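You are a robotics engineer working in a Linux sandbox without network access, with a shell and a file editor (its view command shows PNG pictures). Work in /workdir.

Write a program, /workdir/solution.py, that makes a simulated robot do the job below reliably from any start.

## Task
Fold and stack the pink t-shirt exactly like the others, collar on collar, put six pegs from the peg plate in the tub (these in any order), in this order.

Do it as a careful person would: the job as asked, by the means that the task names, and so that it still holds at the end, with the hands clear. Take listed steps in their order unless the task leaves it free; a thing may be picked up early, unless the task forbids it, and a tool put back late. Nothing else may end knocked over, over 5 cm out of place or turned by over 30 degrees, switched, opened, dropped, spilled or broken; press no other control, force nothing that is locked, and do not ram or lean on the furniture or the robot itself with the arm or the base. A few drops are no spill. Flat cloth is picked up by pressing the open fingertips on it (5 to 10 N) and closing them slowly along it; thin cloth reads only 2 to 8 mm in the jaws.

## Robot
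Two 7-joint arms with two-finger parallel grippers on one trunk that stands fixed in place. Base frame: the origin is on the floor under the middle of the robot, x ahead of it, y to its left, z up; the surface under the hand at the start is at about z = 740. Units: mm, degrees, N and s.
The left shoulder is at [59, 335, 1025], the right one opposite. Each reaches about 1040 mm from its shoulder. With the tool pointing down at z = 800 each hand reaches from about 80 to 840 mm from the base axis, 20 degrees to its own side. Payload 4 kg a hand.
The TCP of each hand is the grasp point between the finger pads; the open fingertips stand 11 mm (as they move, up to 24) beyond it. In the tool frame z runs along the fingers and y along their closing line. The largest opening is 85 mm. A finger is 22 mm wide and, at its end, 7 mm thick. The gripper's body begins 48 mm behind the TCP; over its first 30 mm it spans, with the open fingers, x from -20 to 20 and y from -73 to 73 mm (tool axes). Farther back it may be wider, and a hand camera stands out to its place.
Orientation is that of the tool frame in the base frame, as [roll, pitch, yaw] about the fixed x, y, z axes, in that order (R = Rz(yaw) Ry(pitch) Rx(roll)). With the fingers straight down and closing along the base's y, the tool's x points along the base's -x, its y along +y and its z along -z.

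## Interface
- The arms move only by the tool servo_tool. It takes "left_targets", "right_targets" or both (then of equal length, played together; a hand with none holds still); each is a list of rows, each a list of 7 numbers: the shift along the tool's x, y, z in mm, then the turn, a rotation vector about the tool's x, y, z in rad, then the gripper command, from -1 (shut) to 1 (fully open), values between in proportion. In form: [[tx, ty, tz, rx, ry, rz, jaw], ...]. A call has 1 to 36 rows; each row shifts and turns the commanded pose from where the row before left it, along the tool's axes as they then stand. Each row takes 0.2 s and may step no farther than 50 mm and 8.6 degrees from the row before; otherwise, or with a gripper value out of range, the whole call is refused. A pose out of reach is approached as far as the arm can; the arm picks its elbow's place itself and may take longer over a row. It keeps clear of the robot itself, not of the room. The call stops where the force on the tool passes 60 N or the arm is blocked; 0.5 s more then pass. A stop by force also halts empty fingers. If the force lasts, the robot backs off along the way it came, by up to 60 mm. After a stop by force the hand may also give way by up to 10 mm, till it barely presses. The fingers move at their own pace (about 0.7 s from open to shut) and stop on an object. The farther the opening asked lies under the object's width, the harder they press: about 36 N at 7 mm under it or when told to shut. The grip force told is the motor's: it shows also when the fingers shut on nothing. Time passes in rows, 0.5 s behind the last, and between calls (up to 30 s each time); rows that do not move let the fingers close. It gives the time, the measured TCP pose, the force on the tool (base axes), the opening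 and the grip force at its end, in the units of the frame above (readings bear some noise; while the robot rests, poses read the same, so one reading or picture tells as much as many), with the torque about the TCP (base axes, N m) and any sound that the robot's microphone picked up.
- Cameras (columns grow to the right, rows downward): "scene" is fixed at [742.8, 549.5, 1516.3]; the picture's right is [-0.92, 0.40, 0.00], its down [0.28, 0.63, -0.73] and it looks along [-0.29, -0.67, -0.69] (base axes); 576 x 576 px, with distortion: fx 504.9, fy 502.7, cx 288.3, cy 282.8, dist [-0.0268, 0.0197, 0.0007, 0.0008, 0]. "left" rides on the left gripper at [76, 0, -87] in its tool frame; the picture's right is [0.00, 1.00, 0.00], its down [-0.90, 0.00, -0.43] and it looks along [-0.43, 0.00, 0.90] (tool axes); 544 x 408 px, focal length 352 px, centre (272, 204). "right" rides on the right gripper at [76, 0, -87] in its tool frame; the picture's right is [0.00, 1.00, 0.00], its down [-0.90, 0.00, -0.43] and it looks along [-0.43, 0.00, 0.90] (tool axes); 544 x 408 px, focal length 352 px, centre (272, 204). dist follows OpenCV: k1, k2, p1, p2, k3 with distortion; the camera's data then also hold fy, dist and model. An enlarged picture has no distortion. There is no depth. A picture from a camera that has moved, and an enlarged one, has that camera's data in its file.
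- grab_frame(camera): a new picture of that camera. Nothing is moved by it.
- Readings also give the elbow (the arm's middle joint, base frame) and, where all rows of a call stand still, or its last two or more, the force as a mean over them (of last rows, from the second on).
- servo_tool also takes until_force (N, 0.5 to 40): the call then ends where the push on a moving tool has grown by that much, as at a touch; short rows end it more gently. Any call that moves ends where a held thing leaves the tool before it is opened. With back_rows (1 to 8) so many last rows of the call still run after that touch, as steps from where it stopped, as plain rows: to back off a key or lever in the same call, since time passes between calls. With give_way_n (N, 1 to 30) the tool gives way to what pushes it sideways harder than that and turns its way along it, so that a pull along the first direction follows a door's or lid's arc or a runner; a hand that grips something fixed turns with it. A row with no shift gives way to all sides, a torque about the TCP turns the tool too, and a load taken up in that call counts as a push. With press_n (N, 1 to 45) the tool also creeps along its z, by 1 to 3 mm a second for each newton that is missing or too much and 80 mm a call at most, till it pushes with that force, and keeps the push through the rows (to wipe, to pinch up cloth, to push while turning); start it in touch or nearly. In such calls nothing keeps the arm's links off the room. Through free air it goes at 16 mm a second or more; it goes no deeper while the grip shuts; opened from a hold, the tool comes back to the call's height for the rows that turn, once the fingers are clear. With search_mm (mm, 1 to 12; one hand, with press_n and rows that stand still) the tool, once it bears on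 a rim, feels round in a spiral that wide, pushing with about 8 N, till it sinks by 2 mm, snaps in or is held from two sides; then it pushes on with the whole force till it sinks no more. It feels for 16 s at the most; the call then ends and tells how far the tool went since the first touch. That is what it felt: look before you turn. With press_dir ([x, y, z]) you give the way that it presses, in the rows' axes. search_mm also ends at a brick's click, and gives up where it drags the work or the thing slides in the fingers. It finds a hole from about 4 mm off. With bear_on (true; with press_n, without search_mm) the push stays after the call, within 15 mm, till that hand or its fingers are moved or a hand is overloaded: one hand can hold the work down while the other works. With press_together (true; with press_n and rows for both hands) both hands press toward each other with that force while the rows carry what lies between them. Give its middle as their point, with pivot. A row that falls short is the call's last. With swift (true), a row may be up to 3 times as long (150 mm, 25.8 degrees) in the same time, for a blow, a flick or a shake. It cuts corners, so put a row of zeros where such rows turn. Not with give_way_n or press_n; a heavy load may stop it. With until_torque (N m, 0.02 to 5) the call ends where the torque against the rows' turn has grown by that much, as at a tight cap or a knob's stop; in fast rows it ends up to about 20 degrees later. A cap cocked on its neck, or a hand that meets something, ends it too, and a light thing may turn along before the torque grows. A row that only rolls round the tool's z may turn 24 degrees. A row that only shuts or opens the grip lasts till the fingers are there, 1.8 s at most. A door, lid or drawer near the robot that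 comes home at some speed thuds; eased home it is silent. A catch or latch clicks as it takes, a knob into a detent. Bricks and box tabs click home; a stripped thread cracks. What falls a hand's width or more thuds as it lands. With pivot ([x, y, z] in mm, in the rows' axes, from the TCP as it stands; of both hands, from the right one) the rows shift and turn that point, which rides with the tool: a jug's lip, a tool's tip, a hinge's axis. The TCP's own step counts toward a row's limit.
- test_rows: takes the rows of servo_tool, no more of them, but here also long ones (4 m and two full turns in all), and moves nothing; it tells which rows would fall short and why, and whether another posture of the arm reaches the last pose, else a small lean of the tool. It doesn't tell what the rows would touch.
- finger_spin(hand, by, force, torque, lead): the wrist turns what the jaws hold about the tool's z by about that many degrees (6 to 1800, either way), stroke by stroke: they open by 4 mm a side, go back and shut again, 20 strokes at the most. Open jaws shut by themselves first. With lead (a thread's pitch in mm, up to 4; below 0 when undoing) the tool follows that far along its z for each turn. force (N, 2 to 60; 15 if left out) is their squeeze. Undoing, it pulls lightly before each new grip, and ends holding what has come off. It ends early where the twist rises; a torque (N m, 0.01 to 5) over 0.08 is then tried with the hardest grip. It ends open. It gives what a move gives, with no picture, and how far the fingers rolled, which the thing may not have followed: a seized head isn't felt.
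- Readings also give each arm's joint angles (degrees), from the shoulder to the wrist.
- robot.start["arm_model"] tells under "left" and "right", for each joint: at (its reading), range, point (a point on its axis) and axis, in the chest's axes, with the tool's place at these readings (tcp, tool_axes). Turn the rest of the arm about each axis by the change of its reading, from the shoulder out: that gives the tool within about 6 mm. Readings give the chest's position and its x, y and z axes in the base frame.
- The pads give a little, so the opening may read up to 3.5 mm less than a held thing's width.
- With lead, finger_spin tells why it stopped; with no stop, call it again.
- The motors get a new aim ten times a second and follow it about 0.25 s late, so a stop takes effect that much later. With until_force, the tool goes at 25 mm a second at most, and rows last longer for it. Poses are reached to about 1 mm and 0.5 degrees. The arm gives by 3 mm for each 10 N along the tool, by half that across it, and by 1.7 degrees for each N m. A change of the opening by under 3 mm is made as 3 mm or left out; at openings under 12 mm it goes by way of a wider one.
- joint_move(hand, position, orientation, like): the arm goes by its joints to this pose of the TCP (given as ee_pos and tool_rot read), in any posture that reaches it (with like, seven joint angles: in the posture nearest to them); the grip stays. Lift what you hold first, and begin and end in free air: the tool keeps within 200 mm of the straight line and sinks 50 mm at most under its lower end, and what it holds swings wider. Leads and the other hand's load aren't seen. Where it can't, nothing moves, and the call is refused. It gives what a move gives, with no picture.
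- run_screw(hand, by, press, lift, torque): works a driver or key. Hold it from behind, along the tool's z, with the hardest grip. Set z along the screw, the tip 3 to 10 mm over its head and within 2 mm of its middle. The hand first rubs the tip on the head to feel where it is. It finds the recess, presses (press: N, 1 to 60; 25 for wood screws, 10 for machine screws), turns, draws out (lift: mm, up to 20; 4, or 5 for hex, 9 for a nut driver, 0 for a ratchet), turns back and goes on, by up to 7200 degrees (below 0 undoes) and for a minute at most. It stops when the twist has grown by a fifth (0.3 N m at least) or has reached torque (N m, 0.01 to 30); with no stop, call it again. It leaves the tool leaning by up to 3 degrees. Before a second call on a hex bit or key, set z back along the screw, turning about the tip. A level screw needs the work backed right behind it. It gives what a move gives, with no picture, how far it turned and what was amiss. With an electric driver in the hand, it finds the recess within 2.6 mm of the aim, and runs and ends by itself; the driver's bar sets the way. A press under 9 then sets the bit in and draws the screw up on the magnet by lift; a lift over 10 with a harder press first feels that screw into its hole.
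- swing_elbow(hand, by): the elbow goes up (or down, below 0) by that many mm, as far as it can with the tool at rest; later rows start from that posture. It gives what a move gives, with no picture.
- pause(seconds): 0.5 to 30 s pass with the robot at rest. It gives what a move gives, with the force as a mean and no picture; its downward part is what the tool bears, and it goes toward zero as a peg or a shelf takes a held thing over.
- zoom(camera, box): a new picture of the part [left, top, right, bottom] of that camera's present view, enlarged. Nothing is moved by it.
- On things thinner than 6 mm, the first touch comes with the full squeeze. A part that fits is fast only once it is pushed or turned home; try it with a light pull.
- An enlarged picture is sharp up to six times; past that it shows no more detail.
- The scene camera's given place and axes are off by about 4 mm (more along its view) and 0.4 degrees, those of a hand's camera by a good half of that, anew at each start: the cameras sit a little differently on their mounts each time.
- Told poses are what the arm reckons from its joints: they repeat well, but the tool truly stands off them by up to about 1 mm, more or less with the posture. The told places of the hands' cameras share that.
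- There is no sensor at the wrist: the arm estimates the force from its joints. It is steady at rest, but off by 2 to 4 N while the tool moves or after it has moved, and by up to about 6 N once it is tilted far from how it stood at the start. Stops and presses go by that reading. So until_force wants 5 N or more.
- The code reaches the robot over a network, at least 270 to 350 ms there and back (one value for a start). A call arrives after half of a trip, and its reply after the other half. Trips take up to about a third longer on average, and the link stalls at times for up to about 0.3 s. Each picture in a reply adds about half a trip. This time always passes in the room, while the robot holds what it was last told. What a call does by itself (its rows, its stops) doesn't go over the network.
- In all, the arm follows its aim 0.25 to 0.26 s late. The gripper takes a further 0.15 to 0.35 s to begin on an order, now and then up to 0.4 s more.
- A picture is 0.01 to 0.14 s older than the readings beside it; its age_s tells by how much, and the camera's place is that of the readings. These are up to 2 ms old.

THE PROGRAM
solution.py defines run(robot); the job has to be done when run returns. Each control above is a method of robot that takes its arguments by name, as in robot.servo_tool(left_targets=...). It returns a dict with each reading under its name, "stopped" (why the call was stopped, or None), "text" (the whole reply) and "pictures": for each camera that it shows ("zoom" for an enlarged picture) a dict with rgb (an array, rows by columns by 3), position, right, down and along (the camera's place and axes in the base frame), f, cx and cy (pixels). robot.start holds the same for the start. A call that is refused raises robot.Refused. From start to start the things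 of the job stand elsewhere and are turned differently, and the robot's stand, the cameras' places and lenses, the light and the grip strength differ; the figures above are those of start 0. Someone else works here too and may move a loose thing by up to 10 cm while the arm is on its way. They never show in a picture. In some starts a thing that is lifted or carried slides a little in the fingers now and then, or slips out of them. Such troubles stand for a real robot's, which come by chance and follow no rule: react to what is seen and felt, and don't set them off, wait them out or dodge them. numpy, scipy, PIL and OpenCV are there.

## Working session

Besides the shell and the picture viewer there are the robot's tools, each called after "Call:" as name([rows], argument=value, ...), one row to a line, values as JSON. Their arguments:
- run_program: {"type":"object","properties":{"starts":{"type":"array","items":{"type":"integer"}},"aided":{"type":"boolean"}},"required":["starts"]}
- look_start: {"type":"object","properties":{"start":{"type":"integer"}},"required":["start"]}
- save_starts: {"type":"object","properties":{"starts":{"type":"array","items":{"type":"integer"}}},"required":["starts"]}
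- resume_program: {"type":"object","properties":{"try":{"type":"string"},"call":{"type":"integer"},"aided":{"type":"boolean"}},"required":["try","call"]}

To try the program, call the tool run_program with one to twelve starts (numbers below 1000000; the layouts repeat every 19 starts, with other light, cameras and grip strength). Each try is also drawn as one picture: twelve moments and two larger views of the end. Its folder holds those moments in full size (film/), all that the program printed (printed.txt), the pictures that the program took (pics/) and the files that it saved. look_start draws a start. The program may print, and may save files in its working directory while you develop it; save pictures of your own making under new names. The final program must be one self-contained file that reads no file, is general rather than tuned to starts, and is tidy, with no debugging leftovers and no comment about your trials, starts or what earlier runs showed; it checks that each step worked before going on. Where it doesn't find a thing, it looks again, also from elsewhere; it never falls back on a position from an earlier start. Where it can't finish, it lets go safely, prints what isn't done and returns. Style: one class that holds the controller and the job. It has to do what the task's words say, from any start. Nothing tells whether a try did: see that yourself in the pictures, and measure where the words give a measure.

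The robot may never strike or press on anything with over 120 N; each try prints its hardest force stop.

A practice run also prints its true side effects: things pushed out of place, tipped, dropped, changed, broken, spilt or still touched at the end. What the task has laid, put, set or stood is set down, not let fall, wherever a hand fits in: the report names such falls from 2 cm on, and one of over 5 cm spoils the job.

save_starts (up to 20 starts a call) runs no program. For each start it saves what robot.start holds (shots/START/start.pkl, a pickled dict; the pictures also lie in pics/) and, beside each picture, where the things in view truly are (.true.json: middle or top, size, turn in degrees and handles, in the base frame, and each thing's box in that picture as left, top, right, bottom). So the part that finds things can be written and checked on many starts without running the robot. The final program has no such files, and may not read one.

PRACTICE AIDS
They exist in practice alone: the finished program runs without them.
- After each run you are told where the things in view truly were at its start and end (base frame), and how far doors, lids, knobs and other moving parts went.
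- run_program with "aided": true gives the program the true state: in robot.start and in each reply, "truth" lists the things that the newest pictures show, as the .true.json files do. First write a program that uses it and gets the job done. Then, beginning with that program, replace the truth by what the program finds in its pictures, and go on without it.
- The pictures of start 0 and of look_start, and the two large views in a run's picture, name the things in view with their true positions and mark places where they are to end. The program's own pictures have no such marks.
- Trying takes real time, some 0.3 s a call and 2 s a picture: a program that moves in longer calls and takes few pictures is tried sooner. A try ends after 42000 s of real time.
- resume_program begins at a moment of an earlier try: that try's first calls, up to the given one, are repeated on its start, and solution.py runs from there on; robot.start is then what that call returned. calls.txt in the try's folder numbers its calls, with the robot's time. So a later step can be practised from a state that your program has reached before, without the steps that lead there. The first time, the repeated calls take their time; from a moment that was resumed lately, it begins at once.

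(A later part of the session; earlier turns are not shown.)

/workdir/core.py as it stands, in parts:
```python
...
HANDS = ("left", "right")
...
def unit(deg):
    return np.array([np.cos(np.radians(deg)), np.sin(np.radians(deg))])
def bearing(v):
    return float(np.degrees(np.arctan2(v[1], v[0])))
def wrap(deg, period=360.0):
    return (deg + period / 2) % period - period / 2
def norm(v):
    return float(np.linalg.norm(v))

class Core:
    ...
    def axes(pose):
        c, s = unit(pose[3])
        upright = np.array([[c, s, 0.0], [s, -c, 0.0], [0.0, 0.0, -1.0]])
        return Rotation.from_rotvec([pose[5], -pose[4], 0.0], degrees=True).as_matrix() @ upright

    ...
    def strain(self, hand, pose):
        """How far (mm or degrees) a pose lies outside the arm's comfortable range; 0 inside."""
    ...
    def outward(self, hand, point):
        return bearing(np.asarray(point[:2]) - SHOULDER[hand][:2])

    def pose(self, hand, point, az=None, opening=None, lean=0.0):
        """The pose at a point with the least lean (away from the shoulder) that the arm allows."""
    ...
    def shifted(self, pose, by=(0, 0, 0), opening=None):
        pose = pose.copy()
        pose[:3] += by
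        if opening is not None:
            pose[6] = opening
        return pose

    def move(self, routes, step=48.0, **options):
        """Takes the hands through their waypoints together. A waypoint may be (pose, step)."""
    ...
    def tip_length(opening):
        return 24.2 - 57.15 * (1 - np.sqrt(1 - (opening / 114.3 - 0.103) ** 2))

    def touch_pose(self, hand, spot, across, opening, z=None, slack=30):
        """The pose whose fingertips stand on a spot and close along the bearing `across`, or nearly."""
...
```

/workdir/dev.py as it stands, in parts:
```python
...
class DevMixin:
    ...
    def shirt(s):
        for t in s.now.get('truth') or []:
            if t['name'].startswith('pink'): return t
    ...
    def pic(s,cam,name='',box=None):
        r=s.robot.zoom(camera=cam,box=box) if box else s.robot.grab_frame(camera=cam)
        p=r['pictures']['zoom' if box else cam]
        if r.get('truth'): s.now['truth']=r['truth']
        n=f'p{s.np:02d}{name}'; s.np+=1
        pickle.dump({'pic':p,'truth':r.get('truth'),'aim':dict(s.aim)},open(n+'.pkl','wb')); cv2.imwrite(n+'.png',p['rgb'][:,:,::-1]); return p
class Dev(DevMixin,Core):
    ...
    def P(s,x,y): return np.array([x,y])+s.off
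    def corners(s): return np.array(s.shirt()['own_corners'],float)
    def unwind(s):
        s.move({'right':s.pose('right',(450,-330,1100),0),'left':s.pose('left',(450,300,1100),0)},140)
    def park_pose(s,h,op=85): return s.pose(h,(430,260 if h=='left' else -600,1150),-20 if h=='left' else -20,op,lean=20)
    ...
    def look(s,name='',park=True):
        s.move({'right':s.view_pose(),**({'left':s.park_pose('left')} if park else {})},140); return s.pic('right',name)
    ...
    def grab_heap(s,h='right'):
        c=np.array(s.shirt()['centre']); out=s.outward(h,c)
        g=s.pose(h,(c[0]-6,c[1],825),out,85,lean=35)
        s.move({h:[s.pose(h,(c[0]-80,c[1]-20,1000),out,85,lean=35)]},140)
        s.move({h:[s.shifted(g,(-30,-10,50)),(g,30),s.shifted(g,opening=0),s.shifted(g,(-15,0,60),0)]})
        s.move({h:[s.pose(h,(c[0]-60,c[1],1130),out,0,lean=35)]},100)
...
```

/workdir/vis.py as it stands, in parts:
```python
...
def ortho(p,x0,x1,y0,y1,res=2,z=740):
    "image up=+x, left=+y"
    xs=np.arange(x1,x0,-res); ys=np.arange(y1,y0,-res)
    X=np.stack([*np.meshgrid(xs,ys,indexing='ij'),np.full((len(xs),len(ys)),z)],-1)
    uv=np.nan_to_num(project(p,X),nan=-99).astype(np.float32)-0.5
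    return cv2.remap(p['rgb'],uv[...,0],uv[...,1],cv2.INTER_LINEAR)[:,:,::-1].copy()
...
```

View /workdir/tmp/v.png

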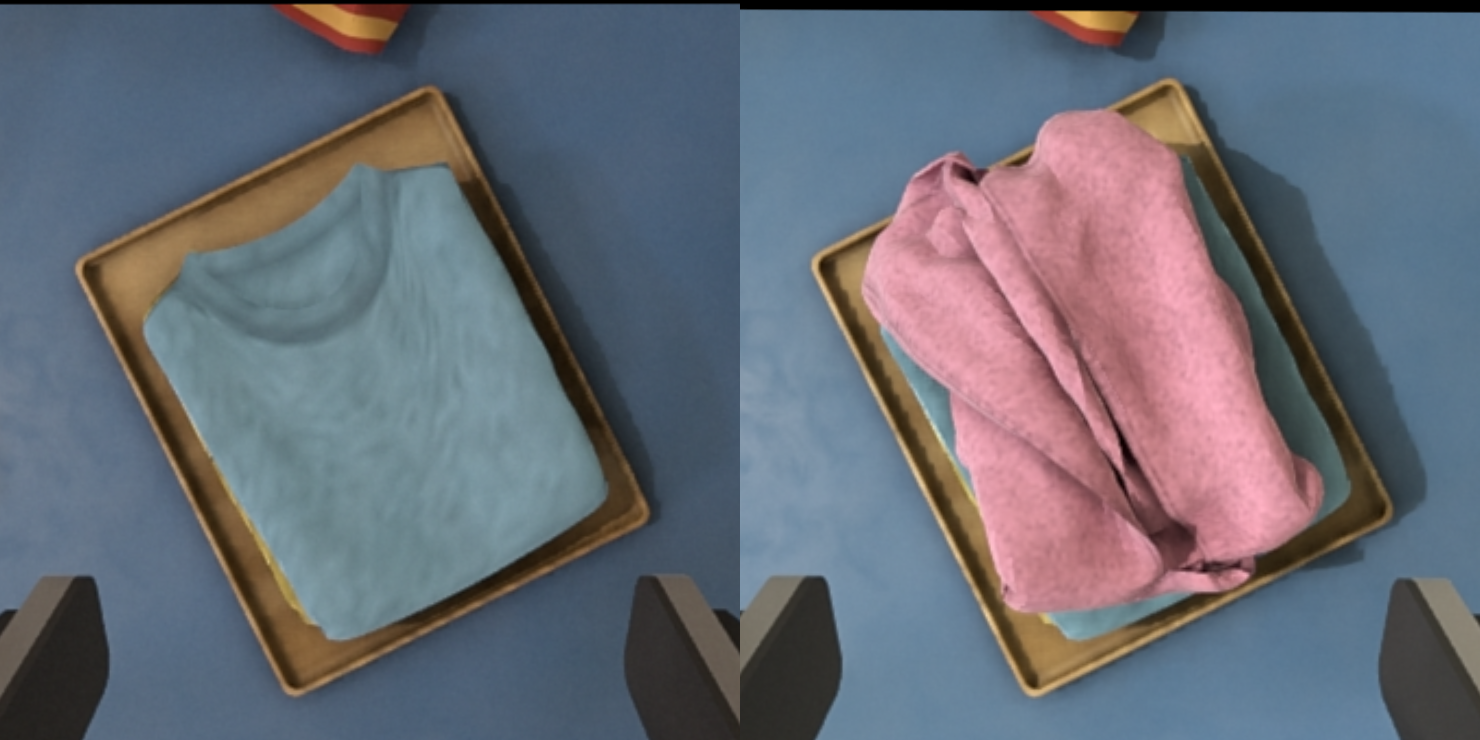

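```bash
cd /workdir && cat > see.py <<'E'
import numpy as np, cv2
from scipy import ndimage
from scipy.optimize import least_squares
from scipy.spatial import cKDTree
from core import unit, bearing, wrap, norm

HALF_SHIRT = np.array([(0, 13), (51, 0), (62, 13), (135, 44), (247, 114), (198, 195), (162, 185), (162, 437), (0, 437)], float)

def tints(picture):
    """Per pixel: log(red / green) and log(blue / green)."""
    log = np.log(cv2.GaussianBlur(picture["rgb"].astype(np.float32), (0, 0), 0.7) + 4)
    return log[..., 0] - log[..., 1], log[..., 2] - log[..., 1]

def pink(picture):
    red, blue = tints(picture)
    return ndimage.binary_opening((red > 0.16) & (red < 0.95) & (blue > -0.12) & (red + blue > 0.27), iterations=1)

def ground(picture, pixels, z):
    """Where the rays through these pixels (column, row) meet the level z."""
    flat = (np.asarray(pixels, float).reshape(-1, 2) + 0.5 - [picture["cx"], picture["cy"]]) / [picture["f"], picture.get("fy", picture["f"])]
    if "dist" in picture:
        flat = cv2.undistortPoints(flat[:, None], np.eye(3), np.array(picture["dist"], float))[:, 0]
    rays = flat[:, :1] * picture["right"] + flat[:, 1:] * picture["down"] + picture["along"]
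    place = np.asarray(picture["position"], float)
    return place[:2] + rays[:, :2] * ((z - place[2]) / rays[:, 2])[:, None]

def resample(ring, step):
    ring = np.vstack([ring, ring[:1]])
    way = np.r_[0, np.cumsum(np.linalg.norm(np.diff(ring, axis=0), axis=1))]
    at = np.arange(0, way[-1], step)
    return np.c_[np.interp(at, way, ring[:, 0]), np.interp(at, way, ring[:, 1])]

def outline(picture, mask, z):
    rings, _ = cv2.findContours(mask.astype(np.uint8), cv2.RETR_EXTERNAL, cv2.CHAIN_APPROX_NONE)
    if not rings:
        return None
    ring = ndimage.gaussian_filter1d(max(rings, key=cv2.contourArea)[:, 0].astype(float), 1.2, axis=0, mode="wrap")
    return resample(ground(picture, ring, z), 1.0)

def area(ring):
    return cv2.contourArea(ring.astype(np.float32))

def middle(ring):
    m = cv2.moments(ring.astype(np.float32))
    return np.array([m["m10"], m["m01"]]) / m["m00"]

def place(frame, points):
    """A frame is (x, y, bearing of v); its points are (u, v), with u a quarter turn clockwise from v."""
    return frame[:2] + np.asarray(points, float) @ np.array([unit(frame[2] - 90), unit(frame[2])])

def local(frame, points):
    return (np.asarray(points, float) - frame[:2]) @ np.array([unit(frame[2] - 90), unit(frame[2])]).T

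def register(model, ring, frame):
    """Moves the frame till its model points lie on the ring. Also gives each point's distance from it."""
    tree = cKDTree(ring)
    for scale in (15.0, 3.0):
        frame = frame + least_squares(lambda d: tree.query(place(frame + d - 100, model))[0], np.full(3, 100.0),
                                      loss="cauchy", f_scale=scale, diff_step=0.004, x_scale=[1, 1, 0.3], max_nfev=25).x - 100
    return frame, tree.query(place(frame, model))[0]

SHIRT = resample(np.vstack([HALF_SHIRT, HALF_SHIRT[::-1] * [-1, 1]]), 8.0)

def fit_shirt(ring):
    tree = cKDTree(ring)
    frames = [np.r_[middle(ring) - middle(SHIRT)[1] * unit(t), t] for t in range(0, 360, 10)]
    frames.sort(key=lambda f: np.minimum(tree.query(place(f, SHIRT))[0], 40).mean())
    return min((register(SHIRT, ring, f) for f in frames[:2]), key=lambda fit: np.minimum(fit[1], 40).mean())
E
python3 - <<'E'
import pickle,glob,time
from see import *
from vis import ortho
ims=[]
for f in sorted(glob.glob('runs/007*/p02c.pkl')):
    p=pickle.load(open(f,'rb'))['pic']; t=time.time()
    r=outline(p,pink(p),745); F,d=fit_shirt(r); print(f,F.round(1),np.round([d.mean(),np.percentile(d,90),d.max(),area(r)/area(SHIRT)],2),round(time.time()-t,2))
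    im=ortho(p,240,790,-620,-50,1.5,745)
    for q,c in [(r,(0,255,0)),(place(F,SHIRT),(0,255,255))]:
        for x,y in q: cv2.circle(im,(int((-50-y)/1.5),int((790-x)/1.5)),0 if c[2]==0 else 1,c,-1)
    ims.append(im)
cv2.imwrite('tmp/v.png',np.vstack([np.hstack(ims[:3]),np.hstack(ims[3:])]))
E
```

```text
runs/007_start0/p02c.pkl [ 705.3 -338.5  176.5] [ 5.27 10.36 22.7   0.95] 0.05
runs/007_start19/p02c.pkl [ 695.6 -303.8  183.5] [10.96 27.14 37.38  0.9 ] 0.05
runs/007_start38/p02c.pkl [ 713.4 -331.6  179.8] [ 5.44 14.28 20.43  0.96] 0.03
runs/007_start57/p02c.pkl [ 681.9 -337.3  179.1] [14.   37.46 41.84  0.87] 0.04
runs/007_start76/p02c.pkl [ 718.7 -351.4  176.7] [ 3.14  6.43 12.93  0.99] 0.04
runs/007_start95/p02c.pkl [ 705.1 -311.3  183.4] [ 6.27 12.72 48.74  0.97] 0.06
```

View /workdir/tmp/v.png

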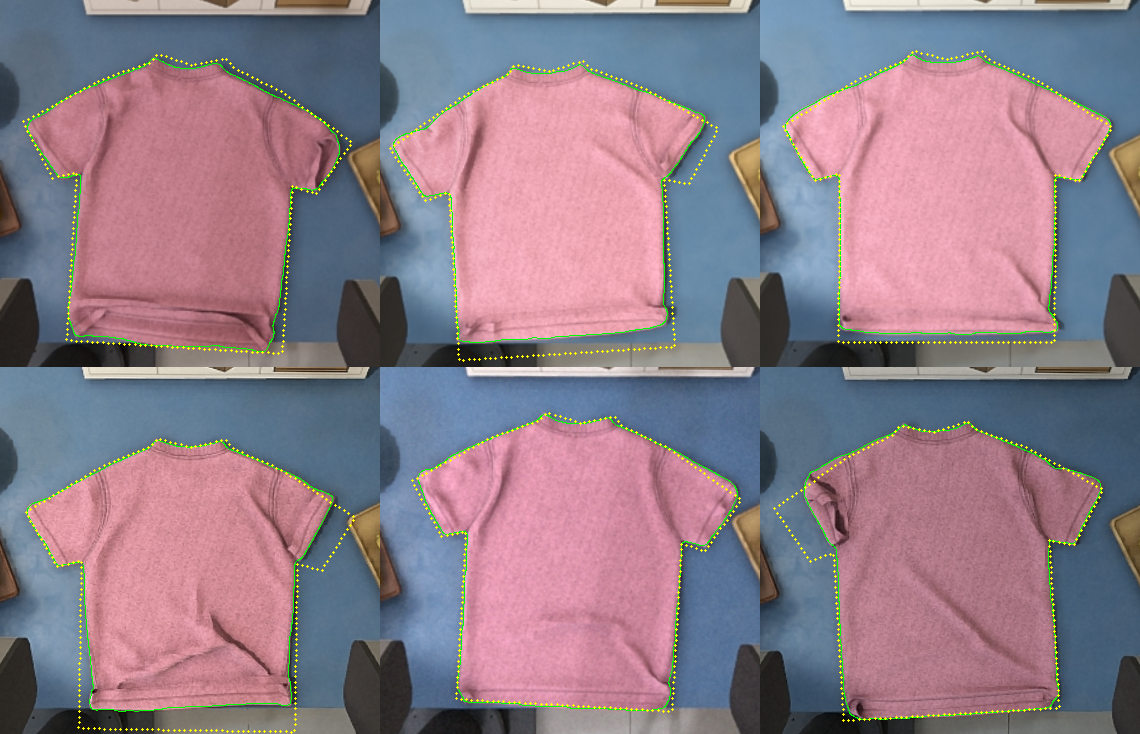

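```bash
cd /workdir && cat > exp2.py <<'E'
from dev import *
from see import *
SG={'left':1,'right':-1}
class X(Dev):
    def moved(s):
        l=s.now; i=lambda v:' '.join(str(int(round(x))) for x in v)
        msg=[l['stopped'] or '']+[k[:12]+':'+str(v)[:140] for k,v in l.items() if 'out of reach' in k]
        s.log(f"{time.time()-s.t0:5.0f} t{l['time_s']:6.1f} {s.tag:6}",*(f"|{h[0]} {i(l[h+'_ee_pos'])} F {i(l[h+'_contact_force'])} o{l[h+'_opening']:.1f}" for h in HANDS),*(m[:160] for m in msg))
    def see(s,name):
        s.tag='look'; p=s.look(name); s.prev=getattr(s,'ring',None); s.ring=outline(p,pink(p),746); return s.ring
    def pinch(s,spots,opening=40,press=3.0,rate=14,bias=1.0,slack=30):
        "spots: hand->(xy,inward bearing)"
        T={h:s.touch_pose(h,xy,a,opening,slack=slack) for h,(xy,a) in spots.items()}
        if not s.move({h:s.shifted(t,(0,0,80)) for h,t in T.items()},140): s.move({h:s.shifted(t,(0,0,80)) for h,t in T.items()})
        R={}
        for h,t in T.items():
            y=s.axes(t)[:,1]; z=s.axes(t)[:,2]; y=y*np.sign(y[:2]@unit(spots[h][1]))
            R[h]=[s.shifted(t,(0,0,16)),(s.shifted(t,(0,0,-press)),10),s.shifted(t,(0,0,-press))]
            for o in list(np.arange(opening-rate,0,-rate))+[0,0,0]:
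                R[h].append(s.shifted(t,np.array([0,0,-press])-z*(s.tip_length(o)-s.tip_length(opening))+y*bias*(opening-max(o,4))/2,o))
        s.move(R)
    def tip(s,h):
        return s.aim[h][:2]+s.axes(s.aim[h])[:2,2]*20
    def arc(s,moves,zend,n=7,step=35,hk=0.36):
        "moves: hand->(target xy, turn, end lean vector)"
        R={}
        for h,(b,turn,lean) in moves.items():
            a=s.aim[h].copy(); R[h]=[]; H=hk*norm(b-s.tip(h))
            e=np.array([*b,zend,a[3]+turn,*lean,0]) if lean is not None else s.pose(h,(*b,zend),a[3]+turn,0)
            if s.strain(h,e)>0: e=s.pose(h,(*b,zend),a[3]+turn,0)
            e[:3]=np.array([*b,zend])-s.axes(e)[:,2]*22
            for k in range(1,n+1):
                t=np.pi*k/n; w=(1-np.cos(t))/2*.7+.3*k/n; p=a+(e-a)*w; p[2]+=H*np.sin(t); p[6]=0
                if s.strain(h,p)>0 and k<n: p=s.pose(h,p[:3],p[3],0,lean=norm(p[4:6]))
                R[h].append(p)
        s.move(R,step)
    def let_go(s,ways,comb=0,op=40):
        R={}
        for h,w in ways.items():
            a=s.shifted(s.aim[h],opening=op); w=np.r_[w,0]
            R[h]=[a,a]+([(s.shifted(a,w*comb+(0,0,2)),14),s.shifted(a,w*(comb+10)+(0,0,60))] if comb else [s.shifted(a,w*6+(0,0,14)),s.shifted(a,w*15+(0,0,60))])
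        s.move(R)
    def turn_for(s,h,turn):
        "sign of a turn that keeps the wrist in its range"
        return -abs(turn)*np.sign(s.aim[h][3]-s.outward(h,s.aim[h]) or 1)
    def two_lay(s,span,length,xend,azs=None):
        def both(x,z,ln=45):
            return {h:s.pose(h,(x,s.cy+SG[h]*span/2,z),azs[h] if azs else None,0,lean=ln) for h in HANDS}
        x0=min(xend+length+10,s.P(742,0)[0])
        pts=[both(x0-60,760+length+40,30),both(x0,760+length),both(x0-40,740+length-50),both(xend+length*.5,740+length*.42,25),both(xend+40,800,0),both(xend,772,0)]
        s.move({h:[s.shifted(s.aim[h],(0,0,50)),pts[0][h]] for h in HANDS})
        s.move({h:[p[h] for p in pts[1:]] for h in HANDS},45)
    def to_flat(s,far=False):
        s.cy=s.c[1]+(35 if far else 15); by=s.c[1]+(70 if far else 0)
        s.unwind(); s.tag='heap'; s.grab_heap(); s.tag='lay'; x=lambda v:s.P(v,0)[0]-(30 if far else 0)
        s.move({'right':[s.pose('right',(x(420),by,1100),-90,0)]},100)
        s.move({'right':[s.pose('right',(x(420),by,1010),-90,0),s.pose('right',(x(560),by,900),-90,0),s.pose('right',(x(700),by,810),-90,0)]})
        s.let_go({'right':np.zeros(2)},op=70); s.see('a')
        C=s.corners(); cen=np.array(s.shirt()['neck'][:2]); S=sorted(C[2:],key=lambda p:-p[1]); sp={}
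        for h,p in zip(HANDS,S):
            u=p[:2]-cen; u/=norm(u); sp[h]=(p[:2]-u*12,bearing(-u))
        s.tag='pinch'; s.pinch(sp,bias=0.5); s.tag='lift'
        s.move({h:[s.shifted(s.aim[h],(0,0,60)),s.pose(h,(s.c[0],s.cy+SG[h]*200,1150),None,0,lean=30)] for h in HANDS})
        s.move({h:s.shifted(s.aim[h],(0,SG[h]*80,0)) for h in HANDS},10,until_force=5)
        span=s.aim['left'][1]-s.aim['right'][1]-15; s.log('span',span)
        s.tag='lay2'; s.two_lay(span,340,s.P(300,0)[0]); s.let_go({h:np.zeros(2) for h in HANDS}); s.see('b')
    def hem_flip(s,closing=45,turn=90,bias=1,comb=0,tuck=False):
        r=s.ring; S=[r[np.argmax(r@[1,SG[h]*.6])] for h in HANDS]; e=S[0]-S[1]; w=norm(e); e/=w; f=np.array([e[1],-e[0]]); sp={}
        for h,p in zip(HANDS,S):
            sp[h]=(p-f*11-SG[h]*e*11,bearing(-f)+SG[h]*closing)
        s.tag='phem'; s.pinch(sp,bias=bias); s.tag='lay3'
        azs={h:s.aim[h][3]-SG[h]*turn for h in HANDS}; s.log(azs,w)
        s.two_lay(322-26-bias*24,425,s.P(312,0)[0],azs)
        if tuck:
            for h in HANDS:
                s.tag='tuck'; s.arc({h:(np.array([s.P(312,0)[0],s.cy+SG[h]*30]),0,-SG[h]*np.array([0,25.]))},752,5,hk=.4); s.let_go({h:np.array([0,-SG[h]])})
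                if h=='left': s.move({h:s.park_pose(h)},140)
        else: s.let_go({h:np.array([-1.,0]) for h in HANDS},comb)
        s.see('c')
    def track(s,keep):
        m=local(s.F,s.prev[::6]); m=m[keep(m)]; F,d=register(m,s.ring,s.F); s.log('track',(F-s.F).round(1),np.median(d).round(1)); s.F=F
    def dirn(s,u,v): return place(s.F,(u,v))-s.F[:2]
    def sleeve_spot(s,sg,pick):
        m=local(s.F,s.ring); up=m[m[:,1]<260]; t=up[np.argmax(up@[sg,-.15])]
        if pick=='tip': return t+[-sg*13,4],(-sg,.1),247-26
        q=up[np.argmax(up@[sg*.85,.5])]; lo=up[np.argmax(np.where(sg*up[:,0]>175,up@[sg*.3,1],-999))]; c=(t+lo)/2
        c=up[np.argmin(np.linalg.norm(up-c,axis=1))]; return c+[-sg*12,-7],(-sg*.85,-.5),222-24
    def sleeve(s,sg,pick='tip',closing=0,turn=0,comb=0,hk=.36,L=88,extra=None):
        p,w,u=s.sleeve_spot(sg,pick); v=118 if pick=='tip' else 150
        sp={'right':(place(s.F,p),bearing(s.dirn(*w))+closing)}
        if extra: sp['left']=s.hem_spot(sg,0)
        s.tag='psl'; s.pinch(sp,bias=0 if closing else 1); s.tag='fsl'; d=s.dirn(-sg,0)
        M={'right':(place(s.F,(sg*(2*L-u+14),v)),s.turn_for('right',turn),None if not closing else -d*35)}
        if extra: M['left']=(place(s.F,(sg*32,420)),0,None)
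        s.arc(M,752 if sg>0 else 760,hk=hk); s.let_go({h:d for h in M},comb); s.see('d'); s.track(lambda m:sg*m[:,0]<55)
    def hem_spot(s,sg,closing):
        m=local(s.F,s.ring); lo=m[m[:,1]>300]; t=lo[np.argmax(lo@[sg,.7])]; near=m[np.linalg.norm(m-t,axis=1)<35]; w=near.mean(0)-t; w/=norm(w)
        return place(s.F,t+w*16),bearing(s.dirn(*w))+closing
    def hem(s,sg,closing=0,turn=0,comb=0,u=26,both=False):
        s.tag='phc'; d=s.dirn(-sg,0)
        if both:
            s.pinch({h:s.hem_spot(SG[h],0) for h in HANDS}); s.tag='fhc'
            for h in HANDS:
                s.arc({h:(place(s.F,(SG[h]*u,420)),0,None)},752,5,hk=.4); s.let_go({h:s.dirn(-SG[h],0)},comb)
                if h=='left': s.move({h:s.park_pose(h)},140)
        else:
            s.pinch({'right':s.hem_spot(sg,closing)},bias=0 if closing else 1); s.tag='fhc'
            s.arc({'right':(place(s.F,(sg*u,420)),s.turn_for('right',turn),None)},752,5,hk=.42); s.let_go({'right':d},comb)
        s.see('e'); s.track(lambda m:(m[:,1]<40)|((sg*m[:,0]<55)&(not both)))
    def half(s,mode,comb=0,turn=0):
        m=local(s.F,s.ring); lo=m[m[:,1]>380]; uc=(lo[:,0].min()+lo[:,0].max())/2 if len(lo) else 0; end=m[abs(m[:,0]-uc)<25][:,1].max(); s.log('hem end',uc,end); d=s.dirn(0,-1); s.tag='phalf'
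        if mode=='two':
            s.pinch({h:(place(s.F,(uc+SG[h]*62,end-16)),bearing(d)-SG[h]*35) for h in HANDS},bias=.5); M={h:(place(s.F,(SG[h]*62,42)),0,np.array([25.,-SG[h]*20])) for h in HANDS}
        elif mode=='v':
            s.pinch({'right':(place(s.F,(uc,end-14)),bearing(d))},50); M={'right':(place(s.F,(0,48)),s.turn_for('right',turn),np.array([20.,0]))}
        else:
            s.pinch({'right':(place(s.F,(uc,end-14)),bearing(d)+90)},60,bias=0); M={'right':(place(s.F,(0,32)),0,np.array([20.,0]))}
        s.tag='half'; s.arc(M,762,8); s.let_go({h:d for h in M},min(comb,25)); s.see('f')
    def transfer(s,depth=15,op=50,tilt=0,bias=1,pile=(487,-738),pa=28):
        m=local(s.F,s.ring); top=m[m[:,1]>150]; uc=(top[:,0].min()+top[:,0].max())/2; end=m[abs(m[:,0]-uc)<25][:,1].max(); s.log('fold',uc,end); ax=s.dirn(0,-1)
        s.tag='ptr'; s.pinch({'right':(place(s.F,(uc,end-depth)),bearing(ax))},op,bias=bias,slack=0)
        a=s.aim['right'].copy(); az=a[3]+wrap(pa+180-bearing(ax))
        if abs(az+45)>170: az-=360*np.sign(az+45)
        s.log('az',a[3],az); u=unit(pa); near=np.array(pile)-u*(114-22); s.tag='carry'
        def at(d,z,t): 
            p=np.array([*(near+u*d),z,az,*(u*t),0.]); p[:3]-=s.axes(p)[:,2]*20; return p
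        s.move({'right':[s.pose('right',(*(a[:2]+ax*25),a[2]+80)),s.pose('right',(*(a[:2]+ax*120),1080))]})
        s.move({'right':[at(200,1060,0)]},60); s.pic('scene','t')
        s.move({'right':[at(200,995,0),at(150,930,tilt*.4),at(60,850,tilt*.8),at(0,800,tilt)]},30)
        s.let_go({'right':-u},25 if tilt else 0,35)
        s.move({'right':np.array([pile[0]-60,pile[1],1080,0,25,0,85.])},140); s.pic('right','z'); s.pic('scene','z')
def guard(fn):
    def run(robot):
        d=X(robot)
        try: fn(d)
        except Exception: d.log(traceback.format_exc()); print('EXC')
    return run
E
cat > solution.py <<'E'
import sys
sys.path.insert(0,'/workdir')
from exp2 import *
V=[ # hem lay, order, sleeve, hem, half, transfer
 (dict(),'SH',dict(comb=40),dict(comb=30),('v',25),dict()),
 (dict(bias=0),'SH',dict(turn=90),dict(turn=90),('v',0,90),dict(tilt=45)),
 (dict(comb=30),'SH',dict(pick='mid',comb=40),dict(u=15),('two',),dict(depth=25,op=70)),
 (dict(closing=0,turn=0,comb=30),'SH',dict(pick='mid',closing=90),dict(closing=90),('u',),dict(tilt=45,bias=0)),
 (dict(turn=0,comb=30),'SS',dict(hk=.28),dict(both=True),('v',0),dict(depth=5,op=50,tilt=30)),
 (dict(tuck=True),'T',dict(),None,('v',25),dict(depth=25,op=70,tilt=45)),
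 (dict(),'2',dict(turn=170),dict(u=15,comb=30),('u',25),dict(depth=5,op=70)),
 (dict(tuck=True,turn=0),'T',dict(pick='mid',comb=40),None,('two',),dict(bias=0)),
 (dict(bias=.5),'HS',dict(comb=40),dict(),('v',0),dict(tilt=45)),
 (dict(bias=.5,closing=0,turn=0),'SS',dict(pick='mid',hk=.45),dict(both=True,comb=30),('two',25),dict(tilt=30)),
]
@guard
def run(d):
    far=d.start%19!=0; hl,order,sl,hm,hf,tr=V[0 if far else d.start//19]
    d.to_flat(far); d.hem_flip(**hl); d.F,e=fit_shirt(d.ring); d.log('fit',d.F,e.mean())
    for sg in (1,-1):
        if order=='HS': d.hem(sg,**hm)
        if order=='2' and sg>0: d.sleeve(sg,extra=True); continue
        d.sleeve(sg,**sl)
        if order in('SH','2'): d.hem(sg,**hm)
    if order=='SS': d.hem(1,**hm)
    d.half(*hf)
    if not far: d.transfer(**tr)
E
cat > fake.py <<'E'
# dry run of solution.py against canned pictures: catches exceptions, prints strain and row counts
import sys,os,pickle,glob,numpy as np
from scipy.spatial.transform import Rotation as Ro
class Fake:
    class Refused(Exception): pass
    def __init__(s,start,pics):
        s.start=pickle.load(open(f'/workdir/shots/{start%19}/start.pkl','rb')); s.st={k:v for k,v in s.start.items() if k!='pictures'}; s.pics=pics; s.n=0; s.st['stopped']=None
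        s.st['truth']=s.start['truth']=pics[0]['truth']
    def servo_tool(s,**k):
        for h in('left','right'):
            rows=k.get(h+'_targets')
            if not rows: continue
            assert len(rows)<=36
            R=Ro.from_euler('xyz',s.st[h+'_tool_rot'],degrees=True); p=np.array(s.st[h+'_ee_pos'],float); m=3 if k.get('swift') else 1
            for r in rows:
                assert np.isfinite(r).all() and np.linalg.norm(r[:3])<=50*m and np.degrees(np.linalg.norm(r[3:6]))<=8.6*m,r
                p=p+R.apply(r[:3]); R=R*Ro.from_rotvec(r[3:6])
            s.st[h+'_ee_pos']=list(p); s.st[h+'_tool_rot']=list(R.as_euler('xyz',degrees=True)); s.st[h+'_opening']=max(4,42.5*(r[6]+1))
        s.st['time_s']+=.2*len(rows or k['left_targets'])+.8; return dict(s.st)
    def grab_frame(s,camera):
        p=s.pics[min(s.n,len(s.pics)-1)]; s.n+=camera!='scene'; return dict(s.st,pictures={camera:p['pic']})
if __name__=='__main__':
    pics=[pickle.load(open(f,'rb')) for f in sorted(glob.glob(f'/workdir/runs/{sys.argv[1]}/p0[012]*.pkl'))]
    sys.path.insert(0,'/workdir'); import solution
    for st in map(int,sys.argv[2:]):
        os.makedirs(f'/tmp/fake_start{st}',exist_ok=True); os.chdir(f'/tmp/fake_start{st}'); os.system('rm -f *'); f=Fake(st,pics); solution.run(f); print(st,round(f.st['time_s']))
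E
python3 fake.py 007_start76 0 19 38 57 76 95 114 133 152 171 6 11; cut -c1-150 /tmp/fake_start0/log.txt
```

```text
0 124
19 128
38 123
57 121
76 117
95 111
114 117
133 108
152 123
171 118
6 110
11 110
    0 t   2.4        |l 450 300 1100 F 0 0 0 o85.0 |r 450 -330 1100 F 0 0 0 o85.0 
    0 t   3.6 heap   |l 450 300 1100 F 0 0 0 o85.0 |r 519 -344 1000 F 0 0 0 o85.0 
    0 t   6.0 heap   |l 450 300 1100 F 0 0 0 o85.0 |r 578 -324 885 F 0 0 0 o4.0 
    0 t   7.4 heap   |l 450 300 1100 F 0 0 0 o85.0 |r 539 -324 1130 F 0 0 0 o4.0 
    0 t   9.4 lay    |l 450 300 1100 F 0 0 0 o85.0 |r 420 -335 1100 F 0 0 0 o4.0 
    0 t  12.2 lay    |l 450 300 1100 F 0 0 0 o85.0 |r 700 -335 810 F 0 0 0 o4.0 
    0 t  13.8 lay    |l 450 300 1100 F 0 0 0 o85.0 |r 700 -335 870 F 0 0 0 o70.0 
    0 t  15.6 look   |l 430 260 1150 F 0 0 0 o85.0 |r 455 -335 1310 F 0 0 0 o85.0 
    0 t  17.4 pinch  |l 505 -233 843 F 0 0 0 o40.0 |r 451 -397 842 F 0 0 0 o40.0 
    0 t  20.2 pinch  |l 508 -241 762 F 0 0 0 o4.0 |r 457 -389 761 F 0 0 0 o4.0 
    0 t  23.0 lift   |l 525 -120 1150 F 0 0 0 o4.0 |r 525 -520 1150 F 0 0 0 o4.0 
    0 t  25.4 lift   |l 525 -40 1150 F 0 0 0 o4.0 |r 525 -600 1150 F 0 0 0 o4.0 
span 545.0
    0 t  27.0 lay2   |l 590 -48 1140 F 0 0 0 o4.0 |r 590 -592 1140 F 0 0 0 o4.0 
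    0 t  30.8 lay2   |l 300 -48 772 F 0 0 0 o4.0 |r 300 -592 772 F 0 0 0 o4.0 
    0 t  32.4 lay2   |l 300 -48 832 F 0 0 0 o40.0 |r 300 -592 832 F 0 0 0 o40.0 
    0 t  34.2 look   |l 430 260 1150 F 0 0 0 o85.0 |r 455 -335 1310 F 0 0 0 o85.0 
    0 t  36.0 phem   |l 622 -175 844 F 0 0 0 o40.0 |r 623 -461 842 F 0 0 0 o40.0 
    0 t  38.8 phem   |l 609 -188 762 F 0 0 0 o4.0 |r 610 -448 761 F 0 0 0 o4.0 
{'left': np.float64(-134.51319914927336), 'right': np.float64(135.48680085072667)} 309.1454796358537
    0 t  43.2 lay3   |l 682 -184 1225 F 0 0 0 o4.0 |r 682 -456 1225 F 0 0 0 o4.0 
    0 t  47.4 lay3   |l 312 -184 772 F 0 0 0 o4.0 |r 312 -456 772 F 0 0 0 o4.0 
    0 t  49.0 lay3   |l 297 -184 832 F 0 0 0 o40.0 |r 297 -456 832 F 0 0 0 o40.0 
    0 t  51.2 look   |l 430 260 1150 F 0 0 0 o85.0 |r 455 -335 1310 F 0 0 0 o85.0 
fit [ 718.51376765 -350.72668597  176.85275996] 3.1676913850506696
    0 t  52.8 psl    |l 430 260 1150 F 0 0 0 o85.0 |r 619 -120 842 F 0 0 0 o40.0 
    0 t  55.6 psl    |l 430 260 1150 F 0 0 0 o85.0 |r 616 -138 761 F 0 0 0 o4.0 
    0 t  59.2 fsl    |l 430 260 1150 F 0 0 0 o85.0 |r 599 -375 774 F 0 0 0 o4.0 
    0 t  61.4 fsl    |l 430 260 1150 F 0 0 0 o85.0 |r 596 -425 834 F 0 0 0 o40.0 
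    0 t  63.0 look   |l 430 260 1150 F 0 0 0 o85.0 |r 455 -335 1310 F 0 0 0 o85.0 
track [0. 0. 0.] 0.0
    0 t  64.6 phc    |l 430 260 1150 F 0 0 0 o85.0 |r 303 -185 842 F 0 0 0 o40.0 
    0 t  67.4 phc    |l 430 260 1150 F 0 0 0 o85.0 |r 318 -195 761 F 0 0 0 o4.0 
    0 t  69.2 fhc    |l 430 260 1150 F 0 0 0 o85.0 |r 303 -301 774 F 0 0 0 o4.0 
    0 t  71.4 fhc    |l 430 260 1150 F 0 0 0 o85.0 |r 301 -341 834 F 0 0 0 o40.0 
    0 t  73.0 look   |l 430 260 1150 F 0 0 0 o85.0 |r 455 -335 1310 F 0 0 0 o85.0 
track [0. 0. 0.] 0.0
    0 t  74.6 psl    |l 430 260 1150 F 0 0 0 o85.0 |r 596 -573 842 F 0 0 0 o40.0 
    0 t  77.4 psl    |l 430 260 1150 F 0 0 0 o85.0 |r 595 -555 761 F 0 0 0 o4.0 
    0 t  81.0 fsl    |l 430 260 1150 F 0 0 0 o85.0 |r 602 -313 782 F 0 0 0 o4.0 
    0 t  83.2 fsl    |l 430 260 1150 F 0 0 0 o85.0 |r 605 -263 842 F 0 0 0 o40.0 
    0 t  84.8 look   |l 430 260 1150 F 0 0 0 o85.0 |r 455 -335 1310 F 0 0 0 o85.0 
track [0. 0. 0.] 0.0
    0 t  86.4 phc    |l 430 260 1150 F 0 0 0 o85.0 |r 293 -467 843 F 0 0 0 o40.0 
    0 t  89.2 phc    |l 430 260 1150 F 0 0 0 o85.0 |r 307 -455 762 F 0 0 0 o4.0 
    0 t  91.0 fhc    |l 430 260 1150 F 0 0 0 o85.0 |r 301 -354 774 F 0 0 0 o4.0 
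    0 t  93.2 fhc    |l 430 260 1150 F 0 0 0 o85.0 |r 303 -314 834 F 0 0 0 o40.0 
    0 t  94.8 look   |l 430 260 1150 F 0 0 0 o85.0 |r 455 -335 1310 F 0 0 0 o85.0 
track [0. 0. 0.] 0.0
hem end 2.0798521778454813 439.9622637748698
    0 t  96.8 phalf  |l 430 260 1150 F 0 0 0 o85.0 |r 293 -325 843 F 0 0 0 o50.0 
    0 t  99.8 phalf  |l 430 260 1150 F 0 0 0 o85.0 |r 316 -325 762 F 0 0 0 o4.0 
    0 t 103.8 half   |l 430 260 1150 F 0 0 0 o85.0 |r 663 -348 783 F 0 0 0 o4.0 
    0 t 105.8 half   |l 430 260 1150 F 0 0 0 o85.0 |r 698 -350 843 F 0 0 0 o40.0 
    0 t 107.4 look   |l 430 260 1150 F 0 0 0 o85.0 |r 455 -335 1310 F 0 0 0 o85.0 
fold -0.8698682368098787 439.9622637748698
    0 t 109.4 ptr    |l 430 260 1150 F 0 0 0 o85.0 |r 294 -328 843 F 0 0 0 o50.0 
    0 t 112.4 ptr    |l 430 260 1150 F 0 0 0 o85.0 |r 317 -328 762 F 0 0 0 o4.0 
az 86.85275995965222 -61.99999999999997
    0 t 115.0 carry  |l 430 260 1150 F 0 0 0 o85.0 |r 437 -335 1080 F 0 0 0 o4.0 
    0 t 117.2 carry  |l 430 260 1150 F 0 0 0 o85.0 |r 582 -687 1080 F 0 0 0 o4.0 
    0 t 120.8 carry  |l 430 260 1150 F 0 0 0 o85.0 |r 406 -781 820 F 0 0 0 o4.0 
    0 t 122.4 carry  |l 430 260 1150 F 0 0 0 o85.0 |r 393 -788 880 F 0 0 0 o35.0 
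    0 t 124.0 carry  |l 430 260 1150 F 0 0 0 o85.0 |r 427 -738 1080 F 0 0 0 o85.0 
```

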